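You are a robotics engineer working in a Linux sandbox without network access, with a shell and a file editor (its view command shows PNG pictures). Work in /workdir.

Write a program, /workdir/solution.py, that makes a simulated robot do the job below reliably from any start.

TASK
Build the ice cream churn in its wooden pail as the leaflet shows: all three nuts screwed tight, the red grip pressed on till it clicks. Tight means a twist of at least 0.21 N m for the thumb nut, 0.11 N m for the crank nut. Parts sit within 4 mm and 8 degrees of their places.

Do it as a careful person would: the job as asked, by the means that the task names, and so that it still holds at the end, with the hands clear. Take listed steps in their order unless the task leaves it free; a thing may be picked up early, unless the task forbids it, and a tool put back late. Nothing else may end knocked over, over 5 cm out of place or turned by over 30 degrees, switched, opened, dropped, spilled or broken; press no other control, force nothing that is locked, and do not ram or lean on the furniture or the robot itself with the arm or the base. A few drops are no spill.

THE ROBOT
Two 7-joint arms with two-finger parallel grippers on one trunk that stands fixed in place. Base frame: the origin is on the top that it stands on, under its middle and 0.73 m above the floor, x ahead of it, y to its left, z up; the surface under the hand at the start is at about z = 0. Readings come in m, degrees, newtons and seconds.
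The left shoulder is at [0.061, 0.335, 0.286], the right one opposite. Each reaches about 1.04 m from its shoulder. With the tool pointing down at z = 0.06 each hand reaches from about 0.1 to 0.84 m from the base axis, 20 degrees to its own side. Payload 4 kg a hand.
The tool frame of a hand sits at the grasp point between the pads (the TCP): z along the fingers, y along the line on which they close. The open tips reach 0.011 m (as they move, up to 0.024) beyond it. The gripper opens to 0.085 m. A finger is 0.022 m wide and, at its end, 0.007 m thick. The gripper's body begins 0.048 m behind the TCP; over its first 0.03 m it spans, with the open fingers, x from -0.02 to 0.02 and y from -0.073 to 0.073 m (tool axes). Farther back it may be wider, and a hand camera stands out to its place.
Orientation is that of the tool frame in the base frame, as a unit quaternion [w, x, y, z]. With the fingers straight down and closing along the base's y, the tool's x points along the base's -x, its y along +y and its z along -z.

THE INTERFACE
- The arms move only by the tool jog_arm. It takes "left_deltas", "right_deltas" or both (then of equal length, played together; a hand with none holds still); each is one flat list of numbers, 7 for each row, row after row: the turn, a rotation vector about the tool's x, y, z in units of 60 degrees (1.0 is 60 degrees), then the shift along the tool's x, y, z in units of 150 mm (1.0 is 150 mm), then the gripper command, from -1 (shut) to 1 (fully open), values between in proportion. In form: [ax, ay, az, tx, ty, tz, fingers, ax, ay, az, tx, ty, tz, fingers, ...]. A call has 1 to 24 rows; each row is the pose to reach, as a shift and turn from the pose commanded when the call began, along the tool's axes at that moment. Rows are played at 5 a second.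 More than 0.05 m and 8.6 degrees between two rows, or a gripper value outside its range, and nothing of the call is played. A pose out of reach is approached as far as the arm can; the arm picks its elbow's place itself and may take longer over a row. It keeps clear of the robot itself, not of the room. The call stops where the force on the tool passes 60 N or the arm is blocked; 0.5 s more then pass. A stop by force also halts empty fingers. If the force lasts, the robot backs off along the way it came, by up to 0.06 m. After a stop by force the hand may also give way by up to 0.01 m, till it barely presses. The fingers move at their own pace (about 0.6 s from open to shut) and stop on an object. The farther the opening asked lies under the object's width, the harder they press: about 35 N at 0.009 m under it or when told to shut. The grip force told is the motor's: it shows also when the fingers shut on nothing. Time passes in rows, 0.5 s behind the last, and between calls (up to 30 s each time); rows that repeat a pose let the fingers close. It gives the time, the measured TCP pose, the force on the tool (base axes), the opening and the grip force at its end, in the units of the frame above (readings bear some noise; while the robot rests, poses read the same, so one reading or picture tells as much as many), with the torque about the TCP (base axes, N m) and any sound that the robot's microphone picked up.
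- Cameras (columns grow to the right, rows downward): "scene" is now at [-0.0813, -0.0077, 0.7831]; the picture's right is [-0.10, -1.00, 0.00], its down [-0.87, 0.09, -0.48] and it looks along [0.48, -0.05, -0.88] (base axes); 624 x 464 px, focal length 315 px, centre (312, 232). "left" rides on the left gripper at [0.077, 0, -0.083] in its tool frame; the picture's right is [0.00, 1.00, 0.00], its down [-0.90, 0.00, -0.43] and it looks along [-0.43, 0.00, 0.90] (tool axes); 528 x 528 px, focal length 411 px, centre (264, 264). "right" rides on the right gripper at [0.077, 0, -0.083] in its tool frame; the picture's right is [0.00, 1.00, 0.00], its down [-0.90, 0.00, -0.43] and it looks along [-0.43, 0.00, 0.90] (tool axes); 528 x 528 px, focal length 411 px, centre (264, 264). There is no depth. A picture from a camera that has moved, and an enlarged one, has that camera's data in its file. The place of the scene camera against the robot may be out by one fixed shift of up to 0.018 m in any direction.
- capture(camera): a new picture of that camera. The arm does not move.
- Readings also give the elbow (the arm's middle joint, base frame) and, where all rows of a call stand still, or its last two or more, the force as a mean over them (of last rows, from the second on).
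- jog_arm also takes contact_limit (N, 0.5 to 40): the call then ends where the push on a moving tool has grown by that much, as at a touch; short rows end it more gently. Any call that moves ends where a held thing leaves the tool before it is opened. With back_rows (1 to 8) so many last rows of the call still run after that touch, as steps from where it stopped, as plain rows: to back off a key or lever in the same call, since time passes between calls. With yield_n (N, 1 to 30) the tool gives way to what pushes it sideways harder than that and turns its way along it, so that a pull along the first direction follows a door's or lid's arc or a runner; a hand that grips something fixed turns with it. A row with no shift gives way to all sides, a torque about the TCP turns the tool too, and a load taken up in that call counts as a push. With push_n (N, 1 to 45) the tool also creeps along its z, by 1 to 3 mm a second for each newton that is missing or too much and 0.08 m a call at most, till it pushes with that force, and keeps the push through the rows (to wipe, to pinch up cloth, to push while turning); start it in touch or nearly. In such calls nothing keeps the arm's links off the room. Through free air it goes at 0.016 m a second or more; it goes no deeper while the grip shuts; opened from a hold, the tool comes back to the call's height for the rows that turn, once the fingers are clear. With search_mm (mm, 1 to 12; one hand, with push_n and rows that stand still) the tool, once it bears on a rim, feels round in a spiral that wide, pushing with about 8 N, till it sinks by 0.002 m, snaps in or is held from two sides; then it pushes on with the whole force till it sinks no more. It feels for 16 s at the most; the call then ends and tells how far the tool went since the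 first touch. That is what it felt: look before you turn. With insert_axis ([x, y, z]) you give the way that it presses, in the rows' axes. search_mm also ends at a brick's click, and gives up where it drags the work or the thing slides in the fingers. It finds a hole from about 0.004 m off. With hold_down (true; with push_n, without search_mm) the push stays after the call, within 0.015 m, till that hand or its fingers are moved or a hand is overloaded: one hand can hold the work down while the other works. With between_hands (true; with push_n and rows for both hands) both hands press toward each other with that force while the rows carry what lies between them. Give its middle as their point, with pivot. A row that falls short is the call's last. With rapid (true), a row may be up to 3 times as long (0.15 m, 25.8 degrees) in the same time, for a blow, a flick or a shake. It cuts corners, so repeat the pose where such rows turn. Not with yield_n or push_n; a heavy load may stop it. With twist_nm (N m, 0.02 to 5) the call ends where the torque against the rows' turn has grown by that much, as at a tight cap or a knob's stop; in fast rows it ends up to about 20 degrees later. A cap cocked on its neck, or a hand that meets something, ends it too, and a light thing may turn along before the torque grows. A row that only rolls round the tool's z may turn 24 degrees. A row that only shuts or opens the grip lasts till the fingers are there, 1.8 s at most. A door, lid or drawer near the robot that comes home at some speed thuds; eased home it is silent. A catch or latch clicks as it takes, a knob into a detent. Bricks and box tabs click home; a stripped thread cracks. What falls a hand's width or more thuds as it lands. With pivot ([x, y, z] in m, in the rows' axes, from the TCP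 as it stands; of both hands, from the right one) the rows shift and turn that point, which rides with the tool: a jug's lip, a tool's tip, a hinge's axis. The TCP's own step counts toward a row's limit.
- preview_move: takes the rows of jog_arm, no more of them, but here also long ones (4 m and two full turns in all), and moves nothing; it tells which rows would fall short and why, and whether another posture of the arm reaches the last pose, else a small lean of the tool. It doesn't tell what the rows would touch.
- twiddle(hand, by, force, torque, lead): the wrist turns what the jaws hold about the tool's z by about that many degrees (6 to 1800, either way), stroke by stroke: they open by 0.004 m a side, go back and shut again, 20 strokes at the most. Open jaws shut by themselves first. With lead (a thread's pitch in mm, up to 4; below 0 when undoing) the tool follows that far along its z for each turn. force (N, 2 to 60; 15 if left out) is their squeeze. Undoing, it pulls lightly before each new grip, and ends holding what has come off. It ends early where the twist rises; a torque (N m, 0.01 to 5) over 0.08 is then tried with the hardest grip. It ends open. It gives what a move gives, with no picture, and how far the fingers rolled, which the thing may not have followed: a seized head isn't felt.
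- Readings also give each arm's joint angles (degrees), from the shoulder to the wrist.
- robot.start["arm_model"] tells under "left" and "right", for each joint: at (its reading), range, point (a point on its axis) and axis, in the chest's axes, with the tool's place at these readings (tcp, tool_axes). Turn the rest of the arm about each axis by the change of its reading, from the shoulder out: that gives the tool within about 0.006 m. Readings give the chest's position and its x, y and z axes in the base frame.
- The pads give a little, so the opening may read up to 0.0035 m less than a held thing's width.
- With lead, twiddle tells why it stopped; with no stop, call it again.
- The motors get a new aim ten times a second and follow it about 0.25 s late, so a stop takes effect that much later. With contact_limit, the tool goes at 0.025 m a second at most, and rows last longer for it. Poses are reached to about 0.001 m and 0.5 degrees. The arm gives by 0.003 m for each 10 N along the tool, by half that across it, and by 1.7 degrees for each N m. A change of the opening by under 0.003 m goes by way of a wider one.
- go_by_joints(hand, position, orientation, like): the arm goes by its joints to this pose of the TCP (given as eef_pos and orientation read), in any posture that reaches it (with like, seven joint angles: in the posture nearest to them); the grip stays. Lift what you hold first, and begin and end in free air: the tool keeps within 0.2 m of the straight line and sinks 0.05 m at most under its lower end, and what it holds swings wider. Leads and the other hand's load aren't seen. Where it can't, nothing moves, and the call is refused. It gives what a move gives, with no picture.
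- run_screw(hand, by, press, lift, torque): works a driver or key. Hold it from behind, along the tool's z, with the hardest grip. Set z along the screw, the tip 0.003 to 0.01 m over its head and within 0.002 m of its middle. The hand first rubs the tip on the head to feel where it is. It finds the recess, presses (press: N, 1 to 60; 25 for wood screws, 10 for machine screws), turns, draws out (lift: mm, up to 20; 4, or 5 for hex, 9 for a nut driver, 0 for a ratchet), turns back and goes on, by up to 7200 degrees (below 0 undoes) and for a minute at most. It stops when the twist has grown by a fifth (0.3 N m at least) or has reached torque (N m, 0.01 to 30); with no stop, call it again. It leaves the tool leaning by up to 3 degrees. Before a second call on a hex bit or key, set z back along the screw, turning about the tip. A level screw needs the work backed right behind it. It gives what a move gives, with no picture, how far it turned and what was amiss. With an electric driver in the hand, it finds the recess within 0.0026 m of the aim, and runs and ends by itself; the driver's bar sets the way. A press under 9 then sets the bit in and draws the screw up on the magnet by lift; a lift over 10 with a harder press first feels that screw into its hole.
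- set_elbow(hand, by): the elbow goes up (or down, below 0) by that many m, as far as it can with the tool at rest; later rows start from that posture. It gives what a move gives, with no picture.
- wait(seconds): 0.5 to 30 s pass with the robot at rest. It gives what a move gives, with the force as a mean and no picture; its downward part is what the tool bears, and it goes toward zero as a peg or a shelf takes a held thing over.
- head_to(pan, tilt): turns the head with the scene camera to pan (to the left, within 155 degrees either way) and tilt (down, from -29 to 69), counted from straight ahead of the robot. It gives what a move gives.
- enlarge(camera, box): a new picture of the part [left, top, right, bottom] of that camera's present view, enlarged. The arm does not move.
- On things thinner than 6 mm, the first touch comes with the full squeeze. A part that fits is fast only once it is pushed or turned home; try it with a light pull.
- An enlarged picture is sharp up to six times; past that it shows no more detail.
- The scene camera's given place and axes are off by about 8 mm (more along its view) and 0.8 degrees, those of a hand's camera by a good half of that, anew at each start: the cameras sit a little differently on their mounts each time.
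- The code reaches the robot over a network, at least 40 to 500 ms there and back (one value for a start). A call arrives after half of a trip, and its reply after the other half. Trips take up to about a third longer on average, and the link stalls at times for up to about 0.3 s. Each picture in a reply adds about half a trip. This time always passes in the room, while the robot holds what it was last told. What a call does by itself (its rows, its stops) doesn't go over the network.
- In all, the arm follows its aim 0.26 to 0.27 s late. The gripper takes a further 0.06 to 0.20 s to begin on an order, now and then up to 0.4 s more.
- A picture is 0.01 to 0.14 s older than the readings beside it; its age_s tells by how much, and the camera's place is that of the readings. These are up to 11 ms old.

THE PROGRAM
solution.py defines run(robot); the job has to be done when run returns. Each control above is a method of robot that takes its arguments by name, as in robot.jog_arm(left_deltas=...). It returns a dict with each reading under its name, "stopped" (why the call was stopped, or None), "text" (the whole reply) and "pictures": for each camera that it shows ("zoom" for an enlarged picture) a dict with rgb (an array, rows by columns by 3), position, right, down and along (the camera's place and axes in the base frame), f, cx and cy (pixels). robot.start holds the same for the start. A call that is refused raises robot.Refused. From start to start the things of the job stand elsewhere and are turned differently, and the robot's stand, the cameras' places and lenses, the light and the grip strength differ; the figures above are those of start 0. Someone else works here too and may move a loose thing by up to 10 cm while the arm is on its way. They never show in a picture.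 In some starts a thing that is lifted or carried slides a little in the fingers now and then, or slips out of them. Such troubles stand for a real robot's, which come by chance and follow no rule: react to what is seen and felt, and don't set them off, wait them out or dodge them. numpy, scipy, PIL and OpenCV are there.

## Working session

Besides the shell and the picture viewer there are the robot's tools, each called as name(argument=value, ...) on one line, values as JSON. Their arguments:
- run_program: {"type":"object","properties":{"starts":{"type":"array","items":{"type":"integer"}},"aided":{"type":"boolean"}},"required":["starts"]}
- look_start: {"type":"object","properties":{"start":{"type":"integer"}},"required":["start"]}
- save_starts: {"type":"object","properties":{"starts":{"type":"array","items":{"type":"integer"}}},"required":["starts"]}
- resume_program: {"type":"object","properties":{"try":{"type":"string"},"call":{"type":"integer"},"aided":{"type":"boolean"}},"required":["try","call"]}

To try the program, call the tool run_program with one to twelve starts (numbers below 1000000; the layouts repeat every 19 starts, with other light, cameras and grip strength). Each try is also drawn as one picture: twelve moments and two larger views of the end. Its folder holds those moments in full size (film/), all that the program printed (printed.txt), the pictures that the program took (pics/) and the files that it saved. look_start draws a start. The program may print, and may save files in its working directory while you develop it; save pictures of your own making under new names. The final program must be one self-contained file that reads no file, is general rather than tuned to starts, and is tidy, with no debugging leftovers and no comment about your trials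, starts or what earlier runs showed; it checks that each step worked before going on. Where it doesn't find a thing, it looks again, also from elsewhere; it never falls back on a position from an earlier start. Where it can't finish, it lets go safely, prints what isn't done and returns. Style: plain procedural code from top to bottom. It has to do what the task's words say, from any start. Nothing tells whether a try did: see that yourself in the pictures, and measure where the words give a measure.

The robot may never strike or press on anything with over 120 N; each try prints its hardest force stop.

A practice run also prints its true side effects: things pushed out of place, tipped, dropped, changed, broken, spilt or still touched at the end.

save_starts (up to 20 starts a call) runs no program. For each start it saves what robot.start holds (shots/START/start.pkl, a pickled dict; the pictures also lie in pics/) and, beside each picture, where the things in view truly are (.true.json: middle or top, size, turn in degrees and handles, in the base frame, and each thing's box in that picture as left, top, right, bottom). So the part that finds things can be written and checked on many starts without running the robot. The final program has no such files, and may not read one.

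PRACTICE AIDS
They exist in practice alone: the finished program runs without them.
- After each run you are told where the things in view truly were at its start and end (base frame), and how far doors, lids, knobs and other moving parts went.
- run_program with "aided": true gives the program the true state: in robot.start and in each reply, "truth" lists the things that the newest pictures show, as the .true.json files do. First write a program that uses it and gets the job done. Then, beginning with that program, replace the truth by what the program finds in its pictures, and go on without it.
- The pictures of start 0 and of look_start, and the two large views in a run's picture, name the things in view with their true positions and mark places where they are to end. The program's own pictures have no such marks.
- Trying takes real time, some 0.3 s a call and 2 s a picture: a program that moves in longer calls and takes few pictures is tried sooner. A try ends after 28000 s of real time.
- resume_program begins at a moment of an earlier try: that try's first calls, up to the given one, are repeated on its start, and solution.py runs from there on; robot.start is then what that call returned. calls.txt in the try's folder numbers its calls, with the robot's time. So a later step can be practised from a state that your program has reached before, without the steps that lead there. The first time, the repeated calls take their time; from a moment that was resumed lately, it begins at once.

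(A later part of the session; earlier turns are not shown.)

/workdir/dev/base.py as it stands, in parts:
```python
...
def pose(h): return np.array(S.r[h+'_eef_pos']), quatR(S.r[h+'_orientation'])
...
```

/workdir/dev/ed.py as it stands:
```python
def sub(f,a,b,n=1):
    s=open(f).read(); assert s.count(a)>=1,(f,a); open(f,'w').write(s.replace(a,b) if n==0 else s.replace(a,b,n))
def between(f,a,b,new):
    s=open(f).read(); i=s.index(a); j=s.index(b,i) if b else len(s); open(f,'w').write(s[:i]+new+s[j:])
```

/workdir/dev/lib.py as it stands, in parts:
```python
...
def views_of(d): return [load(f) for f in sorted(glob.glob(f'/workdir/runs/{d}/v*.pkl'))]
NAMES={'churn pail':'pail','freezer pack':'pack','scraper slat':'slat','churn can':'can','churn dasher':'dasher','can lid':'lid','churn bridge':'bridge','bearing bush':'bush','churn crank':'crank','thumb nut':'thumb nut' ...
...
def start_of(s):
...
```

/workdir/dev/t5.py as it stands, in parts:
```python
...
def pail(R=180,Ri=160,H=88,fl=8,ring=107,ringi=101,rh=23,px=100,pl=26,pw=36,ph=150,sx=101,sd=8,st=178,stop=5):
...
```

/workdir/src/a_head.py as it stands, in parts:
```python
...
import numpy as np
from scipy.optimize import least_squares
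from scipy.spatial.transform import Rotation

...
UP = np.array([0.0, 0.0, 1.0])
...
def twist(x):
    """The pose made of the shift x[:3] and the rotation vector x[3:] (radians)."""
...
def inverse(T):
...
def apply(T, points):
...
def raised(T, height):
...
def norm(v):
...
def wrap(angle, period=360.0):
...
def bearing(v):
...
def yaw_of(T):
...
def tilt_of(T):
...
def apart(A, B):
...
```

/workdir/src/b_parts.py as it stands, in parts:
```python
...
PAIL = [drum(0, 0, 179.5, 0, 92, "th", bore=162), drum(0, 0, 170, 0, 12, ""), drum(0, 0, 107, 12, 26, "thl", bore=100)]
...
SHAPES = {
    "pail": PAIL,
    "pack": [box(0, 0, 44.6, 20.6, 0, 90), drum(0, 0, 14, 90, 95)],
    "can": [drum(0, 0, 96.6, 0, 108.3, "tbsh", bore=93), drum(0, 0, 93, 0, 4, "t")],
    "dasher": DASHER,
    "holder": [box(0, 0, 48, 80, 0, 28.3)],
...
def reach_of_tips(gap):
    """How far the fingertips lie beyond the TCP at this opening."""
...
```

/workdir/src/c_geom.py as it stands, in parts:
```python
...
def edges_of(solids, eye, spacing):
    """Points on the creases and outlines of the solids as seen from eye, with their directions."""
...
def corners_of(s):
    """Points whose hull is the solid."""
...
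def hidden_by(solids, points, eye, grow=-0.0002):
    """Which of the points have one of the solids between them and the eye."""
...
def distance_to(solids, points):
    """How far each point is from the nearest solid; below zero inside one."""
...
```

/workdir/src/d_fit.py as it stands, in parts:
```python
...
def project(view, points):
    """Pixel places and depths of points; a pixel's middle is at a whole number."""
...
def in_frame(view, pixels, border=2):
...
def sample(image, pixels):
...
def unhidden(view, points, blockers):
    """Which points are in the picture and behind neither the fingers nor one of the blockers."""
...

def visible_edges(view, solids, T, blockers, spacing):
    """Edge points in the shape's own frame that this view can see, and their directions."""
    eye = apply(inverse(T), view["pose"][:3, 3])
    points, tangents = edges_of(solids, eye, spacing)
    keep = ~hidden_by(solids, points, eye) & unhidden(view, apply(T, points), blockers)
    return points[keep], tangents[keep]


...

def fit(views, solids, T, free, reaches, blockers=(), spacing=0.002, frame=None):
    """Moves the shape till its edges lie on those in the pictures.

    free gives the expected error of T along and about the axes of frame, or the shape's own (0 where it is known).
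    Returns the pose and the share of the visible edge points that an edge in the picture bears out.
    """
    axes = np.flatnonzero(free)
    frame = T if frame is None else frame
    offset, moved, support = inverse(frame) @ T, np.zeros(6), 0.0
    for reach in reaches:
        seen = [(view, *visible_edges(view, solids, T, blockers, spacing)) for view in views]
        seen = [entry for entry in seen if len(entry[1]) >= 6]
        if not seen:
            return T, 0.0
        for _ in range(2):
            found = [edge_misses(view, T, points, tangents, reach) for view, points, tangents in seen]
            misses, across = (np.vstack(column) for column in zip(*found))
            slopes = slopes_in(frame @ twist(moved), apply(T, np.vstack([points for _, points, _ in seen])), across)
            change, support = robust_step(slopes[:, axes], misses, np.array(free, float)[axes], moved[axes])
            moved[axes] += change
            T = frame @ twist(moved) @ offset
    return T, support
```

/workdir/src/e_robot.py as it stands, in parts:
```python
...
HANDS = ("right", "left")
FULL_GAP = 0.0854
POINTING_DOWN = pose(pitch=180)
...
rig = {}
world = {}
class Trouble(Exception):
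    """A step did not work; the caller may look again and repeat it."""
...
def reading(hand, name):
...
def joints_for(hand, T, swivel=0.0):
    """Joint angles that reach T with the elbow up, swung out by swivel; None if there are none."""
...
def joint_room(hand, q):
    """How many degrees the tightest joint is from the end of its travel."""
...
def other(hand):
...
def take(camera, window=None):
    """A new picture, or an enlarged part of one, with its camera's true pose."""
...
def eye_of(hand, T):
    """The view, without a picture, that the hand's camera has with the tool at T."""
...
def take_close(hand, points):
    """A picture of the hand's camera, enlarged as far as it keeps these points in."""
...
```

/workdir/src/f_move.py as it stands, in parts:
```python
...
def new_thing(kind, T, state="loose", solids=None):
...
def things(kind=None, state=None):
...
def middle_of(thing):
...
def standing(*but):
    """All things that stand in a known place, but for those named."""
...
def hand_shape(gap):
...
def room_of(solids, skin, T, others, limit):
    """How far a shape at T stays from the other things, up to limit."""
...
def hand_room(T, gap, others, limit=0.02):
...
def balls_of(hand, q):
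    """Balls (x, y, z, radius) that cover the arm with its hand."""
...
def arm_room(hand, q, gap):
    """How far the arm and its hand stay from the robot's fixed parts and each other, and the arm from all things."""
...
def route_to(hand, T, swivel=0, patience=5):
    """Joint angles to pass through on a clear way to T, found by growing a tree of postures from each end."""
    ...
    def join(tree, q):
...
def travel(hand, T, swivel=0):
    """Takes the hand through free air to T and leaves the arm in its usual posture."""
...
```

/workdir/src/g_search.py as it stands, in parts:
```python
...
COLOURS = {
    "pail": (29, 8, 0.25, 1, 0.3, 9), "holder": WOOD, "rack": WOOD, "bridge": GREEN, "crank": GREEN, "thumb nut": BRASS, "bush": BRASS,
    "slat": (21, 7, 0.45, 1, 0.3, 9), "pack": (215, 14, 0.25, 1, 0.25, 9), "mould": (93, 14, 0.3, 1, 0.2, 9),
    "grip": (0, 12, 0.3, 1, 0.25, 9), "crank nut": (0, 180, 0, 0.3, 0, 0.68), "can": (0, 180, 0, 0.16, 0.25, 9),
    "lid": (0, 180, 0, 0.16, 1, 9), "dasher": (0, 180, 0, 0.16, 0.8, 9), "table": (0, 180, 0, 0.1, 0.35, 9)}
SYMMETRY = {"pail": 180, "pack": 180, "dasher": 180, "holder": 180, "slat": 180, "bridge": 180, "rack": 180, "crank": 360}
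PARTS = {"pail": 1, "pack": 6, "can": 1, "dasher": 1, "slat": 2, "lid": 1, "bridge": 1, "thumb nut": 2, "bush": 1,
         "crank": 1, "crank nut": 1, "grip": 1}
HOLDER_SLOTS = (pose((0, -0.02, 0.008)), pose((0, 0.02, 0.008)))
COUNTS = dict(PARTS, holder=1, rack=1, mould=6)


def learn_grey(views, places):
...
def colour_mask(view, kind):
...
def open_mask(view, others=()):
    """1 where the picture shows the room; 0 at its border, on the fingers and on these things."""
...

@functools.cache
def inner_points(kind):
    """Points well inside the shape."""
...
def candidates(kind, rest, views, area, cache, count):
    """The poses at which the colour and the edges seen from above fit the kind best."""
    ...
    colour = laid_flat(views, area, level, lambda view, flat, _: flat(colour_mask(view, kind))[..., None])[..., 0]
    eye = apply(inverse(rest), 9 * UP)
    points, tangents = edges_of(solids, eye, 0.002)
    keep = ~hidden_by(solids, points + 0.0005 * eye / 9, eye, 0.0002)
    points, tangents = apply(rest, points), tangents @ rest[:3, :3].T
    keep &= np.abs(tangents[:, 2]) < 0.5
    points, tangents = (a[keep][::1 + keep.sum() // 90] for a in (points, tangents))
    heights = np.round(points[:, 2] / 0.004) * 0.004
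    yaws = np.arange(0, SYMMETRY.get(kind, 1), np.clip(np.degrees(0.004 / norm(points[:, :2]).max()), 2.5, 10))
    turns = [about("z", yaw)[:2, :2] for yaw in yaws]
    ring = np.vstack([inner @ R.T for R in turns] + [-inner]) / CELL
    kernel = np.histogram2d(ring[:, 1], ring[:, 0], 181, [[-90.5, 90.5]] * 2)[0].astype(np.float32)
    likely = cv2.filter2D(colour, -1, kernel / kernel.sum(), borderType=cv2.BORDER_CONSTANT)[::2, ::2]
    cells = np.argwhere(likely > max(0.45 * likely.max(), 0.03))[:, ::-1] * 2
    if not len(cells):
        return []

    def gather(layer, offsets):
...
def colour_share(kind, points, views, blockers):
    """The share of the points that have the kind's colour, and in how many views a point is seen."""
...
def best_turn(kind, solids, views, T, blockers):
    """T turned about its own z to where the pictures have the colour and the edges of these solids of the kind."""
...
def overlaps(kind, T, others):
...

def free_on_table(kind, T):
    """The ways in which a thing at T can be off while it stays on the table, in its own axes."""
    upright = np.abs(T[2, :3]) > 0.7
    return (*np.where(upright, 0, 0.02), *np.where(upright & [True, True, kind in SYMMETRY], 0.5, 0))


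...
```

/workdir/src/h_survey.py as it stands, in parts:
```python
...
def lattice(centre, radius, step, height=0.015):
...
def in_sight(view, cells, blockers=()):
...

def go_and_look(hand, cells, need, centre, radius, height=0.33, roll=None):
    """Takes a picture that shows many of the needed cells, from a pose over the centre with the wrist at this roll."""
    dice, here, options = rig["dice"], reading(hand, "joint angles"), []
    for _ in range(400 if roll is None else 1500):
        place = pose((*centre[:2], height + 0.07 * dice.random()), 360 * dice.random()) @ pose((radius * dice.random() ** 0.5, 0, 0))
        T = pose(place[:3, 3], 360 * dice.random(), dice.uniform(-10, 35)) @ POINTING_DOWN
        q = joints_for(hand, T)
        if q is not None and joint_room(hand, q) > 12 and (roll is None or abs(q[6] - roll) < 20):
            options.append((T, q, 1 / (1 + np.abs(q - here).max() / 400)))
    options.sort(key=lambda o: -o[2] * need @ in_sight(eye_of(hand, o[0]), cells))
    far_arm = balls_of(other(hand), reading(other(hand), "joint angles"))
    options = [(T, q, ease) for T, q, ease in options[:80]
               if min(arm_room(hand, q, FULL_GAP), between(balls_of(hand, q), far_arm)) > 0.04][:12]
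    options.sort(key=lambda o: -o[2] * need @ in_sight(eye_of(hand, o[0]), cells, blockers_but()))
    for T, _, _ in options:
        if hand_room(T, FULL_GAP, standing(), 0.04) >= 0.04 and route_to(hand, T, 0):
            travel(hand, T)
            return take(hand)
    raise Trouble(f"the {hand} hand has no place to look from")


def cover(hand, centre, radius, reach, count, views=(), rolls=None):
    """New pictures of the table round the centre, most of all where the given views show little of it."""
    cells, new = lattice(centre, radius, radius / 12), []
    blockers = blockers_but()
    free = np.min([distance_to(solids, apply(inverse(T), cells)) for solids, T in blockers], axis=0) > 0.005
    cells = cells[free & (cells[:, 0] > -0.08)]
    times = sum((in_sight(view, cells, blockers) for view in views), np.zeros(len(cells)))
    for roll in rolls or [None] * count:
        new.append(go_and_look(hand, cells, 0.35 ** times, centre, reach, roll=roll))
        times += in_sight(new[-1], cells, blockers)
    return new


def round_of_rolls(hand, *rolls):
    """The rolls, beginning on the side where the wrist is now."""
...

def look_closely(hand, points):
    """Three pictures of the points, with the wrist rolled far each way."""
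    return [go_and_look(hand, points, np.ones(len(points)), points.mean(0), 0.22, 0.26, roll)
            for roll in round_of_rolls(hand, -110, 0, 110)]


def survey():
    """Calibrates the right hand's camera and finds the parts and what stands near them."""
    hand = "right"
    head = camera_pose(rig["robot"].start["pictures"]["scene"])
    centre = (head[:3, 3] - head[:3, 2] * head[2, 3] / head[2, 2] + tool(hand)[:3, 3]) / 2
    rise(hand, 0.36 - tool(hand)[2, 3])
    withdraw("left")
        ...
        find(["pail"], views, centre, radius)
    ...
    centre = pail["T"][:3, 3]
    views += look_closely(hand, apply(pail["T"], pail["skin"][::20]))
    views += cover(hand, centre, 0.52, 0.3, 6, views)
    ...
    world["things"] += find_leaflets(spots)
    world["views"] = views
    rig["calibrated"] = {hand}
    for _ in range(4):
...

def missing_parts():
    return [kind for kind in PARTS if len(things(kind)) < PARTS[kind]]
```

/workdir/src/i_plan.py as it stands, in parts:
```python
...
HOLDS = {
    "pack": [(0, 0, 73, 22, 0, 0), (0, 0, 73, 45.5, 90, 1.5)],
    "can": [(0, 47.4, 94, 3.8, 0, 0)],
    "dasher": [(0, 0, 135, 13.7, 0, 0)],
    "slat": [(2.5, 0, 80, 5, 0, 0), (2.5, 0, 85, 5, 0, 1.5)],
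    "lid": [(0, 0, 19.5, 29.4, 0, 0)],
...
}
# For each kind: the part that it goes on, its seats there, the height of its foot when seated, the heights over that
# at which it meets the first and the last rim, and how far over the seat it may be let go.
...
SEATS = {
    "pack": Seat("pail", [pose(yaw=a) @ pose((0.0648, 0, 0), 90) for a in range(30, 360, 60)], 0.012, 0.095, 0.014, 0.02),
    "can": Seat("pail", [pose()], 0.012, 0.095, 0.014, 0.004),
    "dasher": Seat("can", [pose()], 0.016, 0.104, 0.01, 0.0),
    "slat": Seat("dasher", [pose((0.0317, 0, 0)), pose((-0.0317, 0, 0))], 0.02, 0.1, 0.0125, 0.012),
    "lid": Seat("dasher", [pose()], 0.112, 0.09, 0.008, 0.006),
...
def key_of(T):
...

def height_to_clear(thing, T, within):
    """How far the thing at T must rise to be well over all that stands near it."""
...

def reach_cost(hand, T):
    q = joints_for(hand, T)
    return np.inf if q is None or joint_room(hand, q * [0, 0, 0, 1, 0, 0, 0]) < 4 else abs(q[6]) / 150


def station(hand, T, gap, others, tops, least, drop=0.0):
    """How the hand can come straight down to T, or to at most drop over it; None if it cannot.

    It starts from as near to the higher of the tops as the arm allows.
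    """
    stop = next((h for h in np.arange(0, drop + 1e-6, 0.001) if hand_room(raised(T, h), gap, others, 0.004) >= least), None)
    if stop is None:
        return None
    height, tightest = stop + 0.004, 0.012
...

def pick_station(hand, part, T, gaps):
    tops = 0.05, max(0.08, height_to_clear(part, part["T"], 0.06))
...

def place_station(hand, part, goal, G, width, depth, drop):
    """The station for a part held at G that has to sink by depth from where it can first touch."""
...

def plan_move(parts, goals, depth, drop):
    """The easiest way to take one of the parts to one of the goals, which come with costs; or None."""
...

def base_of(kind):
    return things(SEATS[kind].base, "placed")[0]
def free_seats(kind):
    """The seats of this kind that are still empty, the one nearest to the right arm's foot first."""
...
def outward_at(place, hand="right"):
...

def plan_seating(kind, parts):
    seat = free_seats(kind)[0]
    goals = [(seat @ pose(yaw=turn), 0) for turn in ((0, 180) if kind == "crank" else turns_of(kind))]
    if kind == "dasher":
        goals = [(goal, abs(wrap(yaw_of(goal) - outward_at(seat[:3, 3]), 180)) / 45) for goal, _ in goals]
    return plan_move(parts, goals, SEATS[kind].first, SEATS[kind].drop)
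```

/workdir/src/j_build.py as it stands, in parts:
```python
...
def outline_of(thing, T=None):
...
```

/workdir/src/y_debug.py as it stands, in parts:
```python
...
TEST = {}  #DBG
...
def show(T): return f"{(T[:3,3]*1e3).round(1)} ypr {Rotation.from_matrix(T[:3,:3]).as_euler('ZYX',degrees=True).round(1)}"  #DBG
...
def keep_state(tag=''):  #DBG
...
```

```bash
cd /workdir; python3 - <<'E'
exec(open('dev/ed.py').read())
sub('src/d_fit.py','''def visible_edges(view, solids, T, blockers, spacing):
    """Edge points in the shape's own frame that this view can see, and their directions."""
    eye = apply(inverse(T), view["pose"][:3, 3])
    points, tangents = edges_of(solids, eye, spacing)
    keep = ~hidden_by(solids, points, eye) & unhidden(view, apply(T, points), blockers)
''','''def visible_edges(view, solids, T, blockers, spacing, along=None):
    """Edge points in the shape's own frame that this view can see, and their directions; with along, only that way."""
    eye = apply(inverse(T), view["pose"][:3, 3])
    points, tangents = edges_of(solids, eye, spacing)
    keep = ~hidden_by(solids, points, eye) & unhidden(view, apply(T, points), blockers)
    if along is not None:
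        keep &= np.abs(tangents @ T[:3, :3].T @ along) > 0.6
''')
sub('src/d_fit.py','spacing=0.002, frame=None):','spacing=0.002, frame=None, along=None):')
sub('src/d_fit.py','visible_edges(view, solids, T, blockers, spacing)) for view','visible_edges(view, solids, T, blockers, spacing, along)) for view')
E
cat > dev/t25.py <<'E'
exec(open('/workdir/dev/lib.py').read())
for r in sys.argv[1:]:
    start_of(int(r.split('start')[1])); inh=None
    for v in views_of(r):
        held=[(k,T) for k,s,T,so in v['things'] if s=='held']
        if not held or v['camera']=='scene': inh=None; continue
        k,P=held[0]; T=v['tool']
        if inh is None: inh=inverse(T)@P
        P=T@inh; part=new_thing(k,P); m=middle_of(part)
        tr=[t for t in v['truth'] or [] if NAMES.get(t['name'])==k and norm(np.array(t['centre'])-m)<0.02]
        if not tr: continue
        tr=tr[0]; frame=pose(apply(T,(0,0,0.015)),bearing(T[:3,1])-90); out=[]
        for free,reaches in (((0.0001,0.0001,0.0001,0,0,0),(0.001,)),((0.0003,0.0001,0.005,0,0,0),(0.004,0.002,0.001)),((0.0003,0.0001,0.005,0,0.08,0),(0.005,0.003,0.0015,0.001))):
            S,s=fit([v],part['solids'],P,free,reaches,(),0.0005,frame,T[:3,1]); D=inverse(frame)@S@inverse(P)@frame
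            out.append(f"z{D[2,3]*1e3:5.1f} a{np.degrees(D[0,2]):5.1f} s{s:.2f}" if free[2]>0.001 else f"s{s:.2f}")
        e=frame[:3,:3].T@(np.array(tr['centre'])-m)*1e3
        print(r[-2:],v['n'],k[:6],'true',e.round(),tr.get('tilt'),'|',' | '.join(out))
E
python3 dev/t25.py 033_start40 033_start52 033_start55 033_start43| sed 's/  */ /g' | awk '{k=$3; c[k$1]++; if (k!="pack" || $1!="55") print}'
```

```text
40 45 pack true [-1. 1. -0.] 1 | s0.83 | z 0.6 a -0.0 s0.99 | z 0.3 a -1.6 s0.96
40 47 pack true [-0. 0. -1.] 1 | s0.95 | z 0.7 a -0.0 s0.98 | z 0.9 a -1.0 s1.00
40 61 pack true [-1. -1. -0.] 0 | s0.67 | z 1.1 a 0.0 s0.89 | z 0.8 a -1.7 s0.96
40 63 pack true [-1. -0. 1.] 1 | s0.78 | z 1.1 a 0.0 s0.96 | z 0.8 a -1.7 s0.98
40 78 pack true [-1. 1. 0.] 0 | s0.87 | z 0.6 a 0.0 s0.78 | z 0.7 a -0.2 s0.80
40 80 pack true [-1. 1. 0.] 0 | s0.91 | z 0.9 a 0.0 s0.99 | z 1.1 a -0.3 s0.99
40 95 pack true [-1. 0. -0.] 1 | s0.94 | z 0.5 a 0.0 s0.80 | z 0.6 a -0.3 s0.82
40 97 pack true [-1. 0. -0.] 0 | s0.91 | z 0.6 a -0.0 s0.84 | z 0.8 a -0.2 s0.90
40 111 pack true [-1. 0. 0.] 0 | s0.84 | z 0.1 a -0.0 s0.85 | z -0.3 a 1.4 s0.92
40 113 pack true [-1. 0. 0.] 0 | s0.80 | z 0.0 a -0.0 s0.81 | z 0.1 a -0.1 s0.98
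40 126 pack true [-2. -1. 1.] 0 | s0.87 | z 0.5 a -0.0 s0.90 | z 0.4 a 0.3 s0.88
40 128 pack true [-2. -0. 0.] 2 | s0.95 | z 0.2 a -0.0 s0.91 | z 0.2 a -0.0 s0.91
40 141 can true [-2. 3. -3.] 3 | s0.35 | z -4.3 a 0.0 s0.76 | z -4.4 a -0.3 s0.76
40 143 can true [-2. 3. -3.] 3 | s0.38 | z -4.4 a 0.0 s0.71 | z -4.6 a -0.3 s0.78
40 158 dasher true [-1. 0. -0.] 0 | s0.95 | z -0.2 a 0.0 s0.95 | z -0.2 a -0.0 s0.95
40 160 dasher true [-1. 1. -1.] 0 | s0.94 | z -0.1 a 0.0 s0.94 | z -0.1 a -0.0 s0.94
40 173 slat true [-0. 1. -0.] 1 | s0.78 | z 1.8 a -0.0 s0.82 | z 0.0 a -0.9 s0.88
40 175 slat true [-0. 0. 0.] 0 | s0.56 | z 1.8 a -0.0 s1.00 | z 1.4 a 1.5 s1.00
40 178 slat true [-1. 1. 0.] 3 | s0.65 | z 1.6 a -0.0 s1.00 | z 1.7 a -0.3 s1.00
40 181 slat true [-0. 1. 0.] 4 | s1.00 | z 1.7 a 0.0 s1.00 | z 0.8 a 0.6 s1.00
40 185 slat true [0. 1. 1.] 6 | s0.96 | z 0.8 a 0.0 s1.00 | z 0.4 a 1.6 s1.00
40 189 slat true [2. 0. 0.] 5 | s1.00 | z 1.5 a 0.0 s1.00 | z 1.2 a 1.2 s0.89
40 193 slat true [2. 0. 1.] 6 | s0.76 | z 1.0 a 0.0 s0.78 | z 1.0 a 0.6 s0.82
40 195 slat true [1. 0. 1.] 6 | s0.98 | z 1.0 a -0.0 s0.99 | z 0.9 a -0.8 s0.99
52 40 pack true [ 0. -0. -5.] 0 | s0.57 | z -0.7 a 0.0 s0.71 | z -5.4 a -0.1 s0.82
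52 42 pack true [ 0. -1. -5.] 1 | s0.52 | z -1.1 a -0.0 s0.67 | z -5.3 a -0.3 s0.80
52 57 pack true [-1. -1. -5.] 1 | s0.58 | z -4.3 a 0.0 s0.82 | z -4.5 a 0.2 s0.79
52 59 pack true [-1. -0. -4.] 0 | s0.72 | z 0.4 a 0.0 s0.71 | z -4.0 a -0.4 s0.83
52 72 pack true [-1. -0. 0.] 0 | s0.85 | z 0.0 a -0.0 s0.85 | z -2.1 a 0.0 s0.88
52 74 pack true [ 0. -1. -0.] 0 | s0.84 | z -0.2 a -0.0 s0.84 | z -2.2 a -1.1 s0.94
52 87 pack true [ 0. -1. 0.] 0 | s0.82 | z -0.3 a 0.0 s0.80 | z -1.2 a 1.5 s0.97
52 89 pack true [ 0. -0. 0.] 0 | s0.90 | z -0.2 a -0.0 s0.90 | z -2.0 a -1.2 s0.90
52 102 pack true [-2. -1. -0.] 0 | s0.87 | z -0.6 a -0.0 s0.84 | z -0.8 a 0.9 s0.95
52 104 pack true [-1. -0. -0.] 0 | s0.97 | z -0.6 a 0.0 s0.95 | z -0.8 a 0.1 s0.95
52 117 pack true [ 0. -0. 0.] 1 | s0.84 | z -2.0 a -0.0 s0.84 | z -0.7 a 1.2 s0.75
52 119 pack true [ 0. 0. -0.] 0 | s0.86 | z -0.1 a 0.0 s0.86 | z -0.3 a 0.3 s0.86
52 134 can true [-1. 0. -1.] 1 | s0.55 | z -1.6 a -0.0 s0.71 | z -1.9 a 0.4 s0.79
52 136 can true [-1. 1. -1.] 1 | s0.64 | z -1.2 a 0.0 s0.89 | z -1.7 a 0.4 s0.88
52 150 dasher true [-0. -0. -0.] 0 | s0.89 | z -0.1 a -0.0 s0.88 | z 1.7 a 0.2 s0.93
52 152 dasher true [ 0. -1. -1.] 0 | s0.91 | z -0.1 a -0.0 s0.91 | z -0.1 a -0.0 s0.91
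55 146 can true [-1. -1. -1.] 1 | s0.82 | z -0.2 a -0.0 s0.87 | z -1.6 a 0.2 s0.90
55 148 can true [-0. -2. -1.] 1 | s0.90 | z -0.2 a 0.0 s0.88 | z -1.6 a 0.2 s0.96
55 161 dasher true [-0. 1. -0.] 0 | s0.95 | z -0.2 a -0.0 s0.95 | z -0.0 a -0.1 s0.94
55 163 dasher true [-0. 1. -0.] 0 | s0.93 | z -0.2 a -0.0 s0.93 | z 0.0 a -0.1 s0.93
55 166 dasher true [2. 2. 0.] 2 | s0.47 | z 5.7 a 0.0 s0.62 | z 1.9 a -1.7 s0.91
55 181 slat true [-2. 1. 0.] 0 | s1.00 | z -1.0 a -0.0 s1.00 | z -1.0 a -0.0 s1.00
55 183 slat true [-1. 0. -0.] 0 | s1.00 | z 0.7 a -0.0 s1.00 | z -1.5 a 0.0 s1.00
55 217 slat true [-0. -1. -0.] 0 | s0.96 | z 1.5 a -0.0 s0.75 | z 1.4 a 0.4 s0.75
55 219 slat true [ 0. -1. 0.] 0 | s0.96 | z 1.3 a 0.0 s0.94 | z 1.3 a -0.8 s1.00
55 234 lid true [-1. 1. -0.] 0 | s0.98 | z 0.4 a 0.0 s0.98 | z 0.2 a -0.2 s0.98
55 236 lid true [-0. 1. 1.] 0 | s0.99 | z 0.3 a 0.0 s0.99 | z 0.2 a -0.2 s0.99
55 250 bridge true [-1. 0. 0.] 0 | s0.99 | z 0.4 a 0.0 s1.00 | z 1.0 a 1.0 s1.00
55 252 bridge true [-1. 1. -0.] 0 | s1.00 | z 0.4 a 0.0 s1.00 | z 0.9 a 0.9 s1.00
55 281 thumb true [-0. 1. 0.] 1 | s0.99 | z 0.4 a 0.0 s0.99 | z 0.3 a -0.9 s0.99
55 283 thumb true [-1. 0. -0.] 1 | s1.00 | z 0.4 a 0.0 s1.00 | z 0.3 a -0.7 s1.00
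55 427 bush true [-0. 0. -0.] 1 | s0.96 | z 0.1 a 0.0 s0.96 | z 0.7 a 1.8 s0.97
55 429 bush true [0. 0. 0.] 0 | s1.00 | z 0.1 a -0.0 s1.00 | z 0.6 a 1.8 s1.00
55 444 crank true [-2. 1. -1.] 0 | s1.00 | z 0.1 a 0.0 s1.00 | z -0.1 a 0.2 s0.99
55 446 crank true [-1. -0. -0.] 0 | s1.00 | z 0.0 a 0.0 s1.00 | z -0.0 a 0.1 s1.00
55 449 crank true [-1. 0. -0.] 0 | s1.00 | z 0.1 a 0.0 s1.00 | z -0.0 a 0.2 s1.00
55 452 crank true [-1. 0. 0.] 0 | s1.00 | z 0.1 a -0.0 s1.00 | z -0.0 a 0.2 s1.00
55 456 crank true [-2. 0. 0.] 1 | s1.00 | z 0.0 a -0.0 s1.00 | z -0.0 a 0.1 s1.00
55 460 crank true [-1. 0. -1.] 1 | s1.00 | z 0.0 a -0.0 s1.00 | z -0.0 a 0.1 s1.00
55 464 crank true [-1. 0. -0.] 0 | s0.99 | z -0.1 a -0.0 s0.99 | z -0.0 a -0.1 s0.99
55 466 crank true [-1. -0. -0.] 0 | s1.00 | z -0.1 a 0.0 s1.00 | z -0.0 a -0.1 s1.00
43 42 pack true [ 0. 1. -0.] 0 | s0.75 | z -0.5 a 0.0 s0.76 | z -0.5 a -1.7 s0.90
43 44 pack true [-0. 0. 0.] 0 | s0.87 | z -0.4 a -0.0 s0.86 | z -0.7 a -1.8 s0.96
43 47 pack true [-1. 1. -0.] 0 | s0.81 | z -0.4 a -0.0 s0.83 | z -0.7 a -1.5 s0.93
```

```bash
cd /workdir; rm -rf src_bak2; cp -r src src_bak2; python3 - <<'E'
exec(open('dev/ed.py').read())
sub('src/a_head.py','''from scipy.optimize import least_squares
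''','''from scipy.ndimage import gaussian_filter
from scipy.optimize import least_squares
from scipy.spatial import ConvexHull
''')
# ---- search
sub('src/g_search.py','''    yaws = np.arange(0, SYMMETRY.get(kind, 1), np.clip(np.degrees(0.004 / norm(points[:, :2]).max()), 2.5, 10))
''','''    period = SYMMETRY.get(kind, 1) if tilt_of(rest) % 179 < 1 else 360
    yaws = np.arange(0, period, np.clip(np.degrees(0.004 / norm(points[:, :2]).max()), 2.5, 10))
''')
between('src/g_search.py','def free_on_table',None,'''def fit_level(thing, views, T, reaches, spacing=0.002):
    """Fits the thing's place and yaw, starting from T. Returns the pose and its support."""
    spins = thing["kind"] in SYMMETRY or tilt_of(T) % 175 > 5
    free = (2 * reaches[0], 2 * reaches[0], 0, 0, 0, spins * 2 * reaches[0] / thing["size"])
    return fit(views, thing["solids"], T, free, reaches, blockers_but(thing), spacing, pose(apply(T, thing["middle"])))


def fit_freely(thing, views, T, reaches, spacing=0.002):
    free = (2 * reaches[0],) * 3 + (2 * reaches[0] / thing["size"],) * 3
    return fit(views, thing["solids"], T, free, reaches, blockers_but(thing), spacing, pose(apply(T, thing["middle"])))


def area_round(views, centre, radius):
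    """The square to search; it also marks in each view what the known things leave open."""
    for view in views:
        view["open"] = open_mask(view, [t for t in standing() if t["kind"] != "wall"])
    return np.array([centre[:2] - radius, centre[:2] + radius])


def upright_ones(kind, views, area, cache):
    """The poses, with their support, in which the views show a thing of this kind upright on the work table."""
    blockers, found = blockers_but(), []
    for _, T in candidates(kind, np.eye(4), views, area, cache, COUNTS[kind] + 2):
        if overlaps(kind, T, standing()):
            continue
        if kind == "pail":
            T = fit(views, PAIL[:3], T, (0.02, 0.02, 0, 0, 0, 0), (0.005, 0.003), blockers, 0.005)[0]
            T = best_turn(kind, PAIL[3:], views, T, blockers + [(PAIL[:1], T)])
        T, support = fit_level(new_thing(kind, T), views, T, (0.005, 0.003, 0.002), 0.003)
        colour, seen = colour_share(kind, apply(T, inner_points(kind)[:80]), views, blockers)
        with_it = blockers + [(SHAPES[kind], T)]
        if kind == "holder":
            colour = max(colour_share("slat", apply(T @ slot, inner_points("slat")[:40]), views, with_it)[0]
                         for slot in HOLDER_SLOTS)
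        around = lattice(T[:3, 3], 0.05 + norm(inner_points(kind)[:, :2]).max(), 0.02, 0)
        table = colour_share("table", around, views, with_it)[0]
        TEST.setdefault('props', []).append((kind, T, _, support, colour, seen, table))  #DBG
        least_seen, least_colour = (0.3, 0.4) if kind in NEIGHBOURS else (0.9, 0.5)
        if seen > least_seen and colour > least_colour and table > 0.5:
            found.append((support, kind, T))
    return found


def find(kinds, views, centre, radius):
    """Adds to the known things those of these kinds that the views show upright near the centre."""
    area, cache = area_round(views, centre, radius), {}
    found = [entry for kind in kinds if len(things(kind)) < COUNTS[kind]
             for entry in upright_ones(kind, views, area, cache)]
    for support, kind, T in sorted(found, key=lambda entry: -entry[0]):
        wanted = len(things(kind)) < COUNTS[kind] and support > (0.62 if kind in NEIGHBOURS else 0.77)
        if wanted and not overlaps(kind, T, standing()):
            world["things"].append(new_thing(kind, T, "loose" if kind in PARTS else "fixed"))


def find_all(views, centre, radius):
    small = ("crank", "thumb nut", "bush", "crank nut", "grip")
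    for kinds in (("pail", "can", "lid", "bridge"), ("pack", "dasher", "holder") + NEIGHBOURS, small):
        find(kinds, views, centre, radius)
    for holder in things("holder") if not things("slat") else ():
        world["things"] += [dict(new_thing("slat", holder["T"] @ slot), on=holder) for slot in HOLDER_SLOTS]


# ---------------------------------------------------------------- finding a part that lies anyhow


@functools.cache
def rests_of(kind):
    """The poses in which the kind lies still on a table, the upright one first."""
    faces = ConvexHull(np.vstack([corners_of(s) for s in SHAPES[kind]])).equations
    middle, rests = inner_points(kind).mean(0) * ((1, 1, 1) if kind == "crank" else (0, 0, 1)), [np.eye(4)]
    heights = -faces @ np.r_[middle, 1]
    for down, height in sorted(zip(faces[:, :3], heights), key=lambda face: face[1]):
        foot = middle + height * down
        like = down if kind == "crank" else np.r_[np.abs(down[:2]), down[2]] if kind in SYMMETRY else down[2:]
        known = [-T[2, :3] if kind == "crank" else np.r_[np.abs(T[2, :2]), -T[2, 2]] if kind in SYMMETRY else -T[2, 2:3]
                 for T in rests]
        if (faces @ np.r_[foot, 1]).max() < 1e-5 and norm(np.array(known) - like).min() > 0.07:
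            turn = pose(pitch=np.degrees(np.arccos(np.clip(-down[2], -1, 1)))) @ pose(yaw=-bearing(down))
            rests.append(turn @ pose(-foot))
    return rests


def colour_volume(kind, views, low, high, step):
    """For a grid of places: above 0 where the views show the kind's colour and no known thing accounts for it."""
    places = np.stack(np.meshgrid(*(np.arange(a, b, step) for a, b in zip(low, high)), indexing="ij"), -1)
    flat, alike = places.reshape(-1, 3), [t for t in standing() if COLOURS.get(t["kind"]) == COLOURS[kind]]
    votes = []
    for view in views:
        pixels, depth = project(view, flat)
        colour = colour_mask(view, kind)
        picture = colour * open_mask(view, alike) - 2 * (1 - colour) * open_mask(view)
        votes.append(sample(picture, pixels) * in_frame(view, pixels) * (depth > 0.02))
    likely = np.flatnonzero((np.array(votes) > 0.5).any(0))
    blockers = [(t["solids"], t["T"]) for t in standing()
                if norm(np.clip(middle_of(t), low, high) - middle_of(t)) < t["size"] + 0.1]
    volume = np.full(len(flat), -1.0)
    if len(likely):
        seen = np.array([unhidden(view, flat[likely], blockers) for view in views])
        volume[likely] = np.maximum((np.array(votes)[:, likely] * seen).sum(0) / (seen.sum(0) + 1), -1)
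    return volume.reshape(places.shape[:3])


def poses_by_colour(part, views, centre, radius):
    """Various poses in which the part fills the largest patch of its colour that the views agree on."""
    kind, size, dice = part["kind"], part["size"], rig["dice"]
    low, step = np.r_[centre[:2] - radius, 0.002], 0.006
    volume = colour_volume(kind, views, low, np.r_[centre[:2] + radius, 0.25], step)
    volume = gaussian_filter(np.maximum(volume - 0.55, 0), size / 3 / step, mode="constant")
    if volume.max() <= 0:
        return []
    spot = low + step * np.array(np.unravel_index(volume.argmax(), volume.shape))
    low, step = np.maximum(spot - 1.5 * size - 0.01, (-9, -9, 0)), size / 16
    volume = colour_volume(kind, views, low, spot + 1.5 * size + 0.01, step)
    volume = gaussian_filter(np.pad(volume, 1, constant_values=-1), 0.7)
    inner, count = inner_points(kind)[:70] - part["middle"], 1200
    turns, middles, scores = Rotation.random(count, 0), np.tile(spot, (count, 1)), np.full(count, -9.0)
    for stride in np.geomspace(0.5, 0.04, 50):
        new_turns = Rotation.from_rotvec(dice.normal(0, 0.6 * stride, (count, 3))) * turns
        new_middles = middles + dice.normal(0, 0.4 * stride * size, (count, 3))
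        cells = (inner @ new_turns.as_matrix().transpose(0, 2, 1) + new_middles[:, None] - low) / step + 1.5
        new_scores = volume[tuple(np.clip(cells.astype(int), 0, np.array(volume.shape) - 1).T)].mean(0)
        better = new_scores > scores
        turns = Rotation.from_quat(np.where(better[:, None], new_turns.as_quat(), turns.as_quat()))
        middles[better], scores[better] = new_middles[better], new_scores[better]
    poses, marks = [], []
    for k in np.argsort(-scores)[:400]:
        T = twist(np.r_[middles[k], turns[k].as_rotvec()]) @ pose(-part["middle"])
        mark = np.r_[middles[k] / size, T[:3, 2], np.outer(T[:3, 0], T[:3, 0]).ravel() * (kind in SYMMETRY)]
        if len(poses) < 14 and all(norm(mark - old) > 0.3 for old in marks):
            poses.append(T)
            marks.append(mark)
    return poses


def best_pose(kind, views, centre, radius, places):
    """The pose that best suits the views: on the table, in or near one of the places, or wherever its colour is.

    Returns a score up to 1 and the pose.
    """
    part, dice = new_thing(kind, np.eye(4)), rig["dice"]
    area, cache, others = area_round(views, centre, radius), {}, standing()
    places = [T for T in places if norm(T[:2, 3] - centre[:2]) < radius + part["size"]]
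    starts = [(fit_level, T) for rest in rests_of(kind) for _, T in candidates(kind, rest, views, area, cache, 2)]
    starts += [(fit_level, T) for T in places]
    if kind not in ("can", "lid", "dasher"):
        starts += [(fit_freely, T) for T in poses_by_colour(part, views, centre, radius)]
    else:
        starts += [(fit_freely, raised(T, height) @ twist(dice.normal(0, (0.005,) * 3 + (0.1, 0.1, 0.5))))
                   for T in places for height in np.linspace(0, 0.1, 30)]
    best = 0.0, None
    for fitting, T in starts:
        T, support = fitting(part, views, T, (0.006, 0.003, 0.002, 0.0012), max(0.002, part["size"] / 20))
        colour, seen = colour_share(kind, apply(T, inner_points(kind)[:80]), views, blockers_but())
        score = support * min(1, colour + 0.25) * min(1, 0.4 + seen) - 0.04 * (fitting is fit_freely)
        TEST.setdefault('props', []).append((round(score, 2), fitting.__name__, show(T), round(support, 2), round(colour, 2), round(seen, 2)))  #DBG
        if score > best[0] and apply(T, part["skin"])[:, 2].min() > -0.003 and not overlaps(kind, T, others):
            best = score, T
    return best


''')
sub('src/g_search.py','COUNTS = dict(PARTS, holder=1, rack=1, mould=6)\n','COUNTS = dict(PARTS, holder=1, rack=1, mould=6)\nNEIGHBOURS = ("rack", "mould")\n')
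# ---- survey
between('src/h_survey.py','def go_and_look','def cover','''def go_to_look(hand, cells, need, centre, radius, height=0.33, roll=None):
    """Goes to a pose over the centre, with the wrist near this roll, from which many of the needed cells show."""
    dice, here, options = rig["dice"], reading(hand, "joint angles"), []
    for _ in range(400 if roll is None else 1500):
        spot = pose((*centre[:2], height + 0.07 * dice.random()), 360 * dice.random())
        T = pose(apply(spot, (radius * dice.random() ** 0.5, 0, 0)), 360 * dice.random(), dice.uniform(-10, 35))
        T = T @ POINTING_DOWN
        q = joints_for(hand, T)
        if q is not None and joint_room(hand, q) > 12 and (roll is None or abs(q[6] - roll) < 20):
            options.append((T, q, 1 / (1 + np.abs(q - here).max() / 400)))
    options.sort(key=lambda o: -o[2] * need @ in_sight(eye_of(hand, o[0]), cells))
    far_arm = balls_of(other(hand), reading(other(hand), "joint angles"))
    options = [(T, q, ease) for T, q, ease in options[:80]
               if min(arm_room(hand, q, FULL_GAP), between(balls_of(hand, q), far_arm)) > 0.04][:40]
    options.sort(key=lambda o: -o[2] * need @ in_sight(eye_of(hand, o[0]), cells, blockers_but()))
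    for patience in (0, 5):
        for T, _, _ in options[:12]:
            if hand_room(T, FULL_GAP, standing(), 0.04) >= 0.04 and route_to(hand, T, 0, patience):
                return travel(hand, T)
    raise Trouble(f"the {hand} hand has no place to look from")


''')
sub('src/h_survey.py','''        new.append(go_and_look(hand, cells, 0.35 ** times, centre, reach, roll=roll))
''','''        go_to_look(hand, cells, 0.3 ** times, centre, reach, roll=roll)
        new.append(take(hand))
''')
between('src/h_survey.py','def look_closely','def survey','''def look_closely(hand, points, enlarged=True):
    """Three pictures of the points, with the wrist rolled far each way."""
    views, centre = [], points.mean(0)
    for roll in round_of_rolls(hand, -110, 0, 110):
        go_to_look(hand, points, np.ones(len(points)), centre, 0.22, max(0.24, centre[2] + 0.17), roll)
        margin = np.vstack([points + offset for offset in 0.025 * np.vstack([np.eye(3), -np.eye(3)])])
        views.append(take_close(hand, margin) if enlarged else take(hand))
    return views


''')
sub('src/h_survey.py','views += look_closely(hand, apply(pail["T"], pail["skin"][::20]))','views += look_closely(hand, apply(pail["T"], pail["skin"][::20]), False)')
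between('src/h_survey.py','''    world["views"] = views
''','def missing_parts','''    world.update(views=views, field=np.array([t["T"][:2, 3] for t in world["things"] if t["kind"] in PARTS]))
    rig["calibrated"] = {hand}
    pail["state"] = "placed"
    keep_state("survey")  #DBG
    find_missing(views, centre, 0.6)


''')
# ---- planning
between('src/i_plan.py','@functools.cache\ndef grasps_of','def height_to_clear','''def openings(width, skew=0):
    return [min(width + more + abs(skew) * 0.0006, FULL_GAP) for more in (0.024, 0.014)]


@functools.cache
def grasps_of(kind):
    """The ways to hold an upright part. The fingers may come askew to flat sides, and turn the part as they close."""
    grasps, part = {}, [new_thing(kind, np.eye(4))]
    skews = (0, -15, 15, -30, 30) if kind in ("pack", "crank") else (0,)
    for hold, flip, pitch, skew in itertools.product(HOLDS[kind], (0, 180), range(-60, 76, 15), skews):
        x, y, tip, width, yaw, cost = hold
        tips, width = np.array([x, y, max(tip, 1.5 + 11 * abs(np.sin(np.radians(pitch))))]) / 1e3, width / 1e3
        back, gaps = POINTING_DOWN @ pose((0, 0, -reach_of_tips(width))), openings(width, skew)
        A, G = pose(tips, yaw + flip + skew, pitch) @ back, pose(tips, yaw + flip, pitch) @ back
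        if room_of(*hand_shape(gaps[1]), A, part, 0.01) > 0.001:
            for turn in (pose(yaw=spin) for spin in turns_of(kind)):
                grasps[key_of(turn @ A)] = Grasp(turn @ A, turn @ G, width, gaps, cost + abs(skew) / 6)
    return list(grasps.values())


@functools.cache
def all_round_grasps(kind):
    """The ways to hold a part from any side, the better the more of it lies between the pads."""
    grasps, part = {}, [new_thing(kind, np.eye(4))]
    pad = np.array([(x, 0, -z) for x in np.arange(-0.0105, 0.011, 0.001) for z in np.arange(0.0005, 0.03, 0.001)])
    for line, flip, pitch, beyond in itertools.product(LINES[kind], (0, 180), range(0, 360, 15), (-9, -5, -1, 2, 5, 9)):
        *point, width = np.array(line[:4]) / 1e3
        tips = pose(point, line[4] + flip, pitch) @ POINTING_DOWN @ pose((0, 0, beyond / 1e3))
        G, gaps = tips @ pose((0, 0, -reach_of_tips(width))), openings(width) + [width + 0.008]
        touch = min((distance_to(SHAPES[kind], apply(tips, pad + (0, side * max(width / 2 - 0.0012, 0), 0))) < 0.0005).sum()
                    for side in (-1, 1))
        if touch >= 25 and room_of(*hand_shape(gaps[1]), G, part, 0.01) > 0.001:
            for turn in (pose(yaw=spin) for spin in turns_of(kind)):
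                grasps[key_of(turn @ G)] = Grasp(turn @ G, turn @ G, width, gaps, 30 / np.sqrt(touch) + line[5])
    return list(grasps.values())


''')
sub('src/i_plan.py','''# For each kind: the part that it goes on''','''# The same for a part that lies anyhow, but with a point on the line on which the pads close.
LINES = {
    "pack": [(0, 0, z, width, yaw, abs(z - 50) / 25) for z in (25, 47, 68) for width, yaw in ((22, 0), (45.5, 90))],
    "can": [(0, 47.4, 99, 3.8, 0, 0)],
    "dasher": [(0, 0, 135, 13.7, 0, 0.5), (0, 0, 105, 13.7, 0, 0)],
    "slat": [(0, 0, z, width, yaw, 0) for z in (12, 55, 80) for width, yaw in ((5, 0), (19.7, 90))],
    "lid": [(0, 0, 22, 29.4, 0, 0)],
    "bridge": [(x, 0, 7.5, 38, 0, x / 40) for x in (0, 36, 70)],
    "thumb nut": [(0, 0, 12, 29.6, 0, 0)],
    "bush": [(0, 0, 16, 30, 0, 0)],
    "crank": [(0, 0, 8, 25.8, 0, 0), (32, 0, 4.5, 17.5, 0, 0), (62, 0, 30, 7.9, 0, 2), (62, 0, 30, 7.9, 90, 2)],
    "crank nut": [(0, 0, 12, 28, 0, 0)],
    "grip": [(0, 0, 30, 24.3, 0, 0)],
}
# The tool's pose in the part's frame as it comes and once it holds, the width held, openings to come with, and a cost.
Grasp = collections.namedtuple("Grasp", "approach hold width gaps cost")
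# For each kind: the part that it goes on''')
between('src/i_plan.py','def reach_cost','def station','''def reach_cost(hand, T):
    q = joints_for(hand, T) if T[2, 2] < 0.1 else None
    if q is None or joint_room(hand, q * [0, 0, 0, 1, 0, 0, 0]) < 4:
        return np.inf
    return abs(q[6]) / 150 + (180 - tilt_of(T)) / 24


def over_table(T, width):
    """Whether the closed pads stay over the table with the tool at T."""
    return apply(T, (0, 0, reach_of_tips(width)))[2] - np.abs(T[2, :2]) @ (0.011, width / 2 + 0.007) > 0.0008


''')
between('src/i_plan.py','def pick_station','def place_station','''def pick_station(hand, part, grasp):
    """The station for taking a part. Where the part itself is in the way, the hand comes the last bit along its axis."""
    T, tops = part["T"] @ grasp.approach, (0.05, max(0.08, height_to_clear(part, part["T"], 0.06)))
    if hand_room(part["T"] @ grasp.hold, grasp.width, standing(part), 0.002) < 0.0005:
        return None
    for gap in grasp.gaps:
        found, lead = station(hand, T, gap, standing(part), tops, 0.003), np.eye(4)
        if found and any(hand_room(raised(T, h), gap, [part]) < 0.001 for h in (0.01, 0.02, 0.035, 0.05)):
            lead = pose((0, 0, -0.05))
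            found = station(hand, T @ lead, gap, standing(), tops, 0.003)
        if found:
            eye = eye_of(hand, raised(T @ lead, found["top"]))
            seen = unhidden(eye, outline_of(part), blockers_but(part))
            return dict(found, lead=lead, cost=found["cost"] + (grasp.gaps[0] - gap) * 100 + 6 * (1 - seen.mean()) ** 2)
    return None


''')
between('src/i_plan.py','def plan_move','def base_of','''def plan_move(parts, grasps, goals, depth, drop):
    """The easiest way to take one of the parts to one of the goals, which come with costs; or None."""
    reach, stations, options = {}, {}, []

    def quick(hand, T, width):
        key = hand, key_of(T)
        if key not in reach:
            reach[key] = reach_cost(hand, T) if over_table(T, width) else np.inf
        return reach[key]

    for hand, grasp, part in itertools.product(HANDS, grasps, parts):
        bias = 0 if hand == "right" else 2 if hand in rig["calibrated"] else 5
        begin = bias + grasp.cost + quick(hand, part["T"] @ grasp.approach, grasp.width)
        for goal, more in goals if begin < np.inf else ():
            end = more + quick(hand, raised(goal @ grasp.hold, drop / 2), grasp.width)
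            options += [(begin + end, hand, part, grasp, goal)] * int(end < np.inf)
    best = None
    for bound, hand, part, grasp, goal in sorted(options, key=lambda option: option[0]):
        if best and bound >= best["cost"] - 0.3:
            break
        start, end = (hand, "pick", key_of(part["T"] @ grasp.approach)), (hand, "place", key_of(goal @ grasp.hold))
        if start not in stations and stations.get(end, True):
            stations[start] = pick_station(hand, part, grasp)
        if end not in stations and stations.get(start):
            stations[end] = place_station(hand, part, goal, grasp.hold, grasp.width, depth, drop)
        if stations.get(start) and stations.get(end):
            cost = bound + stations[start]["cost"] + stations[end]["cost"]
            if not best or cost < best["cost"]:
                best = dict(cost=cost, hand=hand, part=part, grasp=grasp, goal=goal, pick=stations[start],
                            place=stations[end])
    return best


''')
between('src/i_plan.py','def plan_seating',None,'''def plan_seating(kind, parts):
    seat = free_seats(kind)[0]
    goals = [(seat @ pose(yaw=turn), 0) for turn in ((0, 180) if kind == "crank" else turns_of(kind))]
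    if kind == "dasher":
        goals = [(goal, abs(wrap(yaw_of(goal) - outward_at(seat[:3, 3]), 180)) / 45) for goal, _ in goals]
    return plan_move(parts, grasps_of(kind), goals, SEATS[kind].first, SEATS[kind].drop)


def free_slots():
    slots = [holder["T"] @ slot for holder in things("holder") for slot in HOLDER_SLOTS]
    return [S for S in slots if all(apart(S, slat["T"]) > 0.01 for slat in things("slat", "loose"))]


def free_spots(part):
    """A few roomy places, easy for the right arm, within the stretch of table on which the parts were found."""
    cells = lattice(world["field"].mean(0), 0.5, 0.025, 0.01)
    cells = cells[(np.c_[cells[:, :2], np.ones(len(cells))] @ ConvexHull(world["field"]).equations.T).max(1) < 0]
    room = np.min([distance_to(solids, apply(inverse(T), cells + UP * height))
                   for solids, T in blockers_but(part) for height in (0, 0.1)], axis=0)
    stretch = norm(cells[:, :2] - rig["arm"]["right"]["shoulder"][:2])
    merit = np.minimum(room, 0.14) - 0.3 * np.maximum(np.abs(stretch - 0.45) - 0.12, 0)
    merit, spots = merit + 0.01 * rig["dice"].random(len(cells)), []
    merit[norm(cells - middle_of(part)) < 0.05] -= 0.05
    for _ in range(4):
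        spots.append(cells[merit.argmax()] * (1, 1, 0))
        merit[norm(cells - spots[-1]) < 0.1] = -9
    return spots


def plan_setting_down(part):
    """A move that stands the part upright in a free place or, failing that, lays it on its side there; or None."""
    kind, T = part["kind"], part["T"]
    any_side = kind == "dasher" or kind not in SYMMETRY
    grasps = [g for g in all_round_grasps(kind) if not any_side or abs((T @ g.hold)[2, 1]) < 0.14]
    spots = [pose(spot, yaw) for spot in free_spots(part) for yaw in range(0, 360, 30)]
    upright = [slot @ pose(yaw=turn) for slot in free_slots() for turn in (0, 180)] if kind == "slat" else spots
    sides = [rest @ pose(yaw=turn) for rest in rests_of(kind) if 45 < tilt_of(rest) < 135
             for turn in turns_of(kind) if kind not in SYMMETRY or kind != "dasher" or turn % 180 == 0]
    if kind not in SYMMETRY:
        sides = [rest @ pose(yaw=turn - bearing(-T[2, :2])) for rest in sides[::len(turns_of(kind))] for turn in (0, 180)]
    for goals in (upright, [spot @ rest for spot in spots for rest in sides]):
        goals = [(goal, 0) for goal in goals
                 if goal[2, 3] == HOLDER_SLOTS[0][2, 3] or room_of(part["solids"], part["skin"], goal, standing(part), 0.02) > 0.015]
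        plan = plan_move([part], grasps, goals, 0.02 * (kind == "slat"), 0)
        if plan:
            return plan
    return None


def in_the_way_of(part):
    """The movable part that most keeps the hand from this one, or None."""
    movable = [t for t in standing(part) if apart(t["T"], part["T"]) < 0.25 and
               (t["state"] == "loose" or t["kind"] == "pack" and not things("can", "placed"))]
    everything = world["things"]
    world["things"] = [t for t in everything if not any(t is m for m in movable)]
    plan = plan_setting_down(part) if movable else None
    world["things"] = everything
    if plan is None:
        return None
    T, gap = part["T"] @ plan["grasp"].approach, plan["pick"]["gap"]
    return min(movable, key=lambda t: min(hand_room(raised(T, h), gap, [t], 0.05) for h in (0, 0.02, 0.04, 0.07)))
''')
E
grep -n "outline_of(thing, T" src/*.py
```

```text
src/j_build.py:6:def outline_of(thing, T=None):
```

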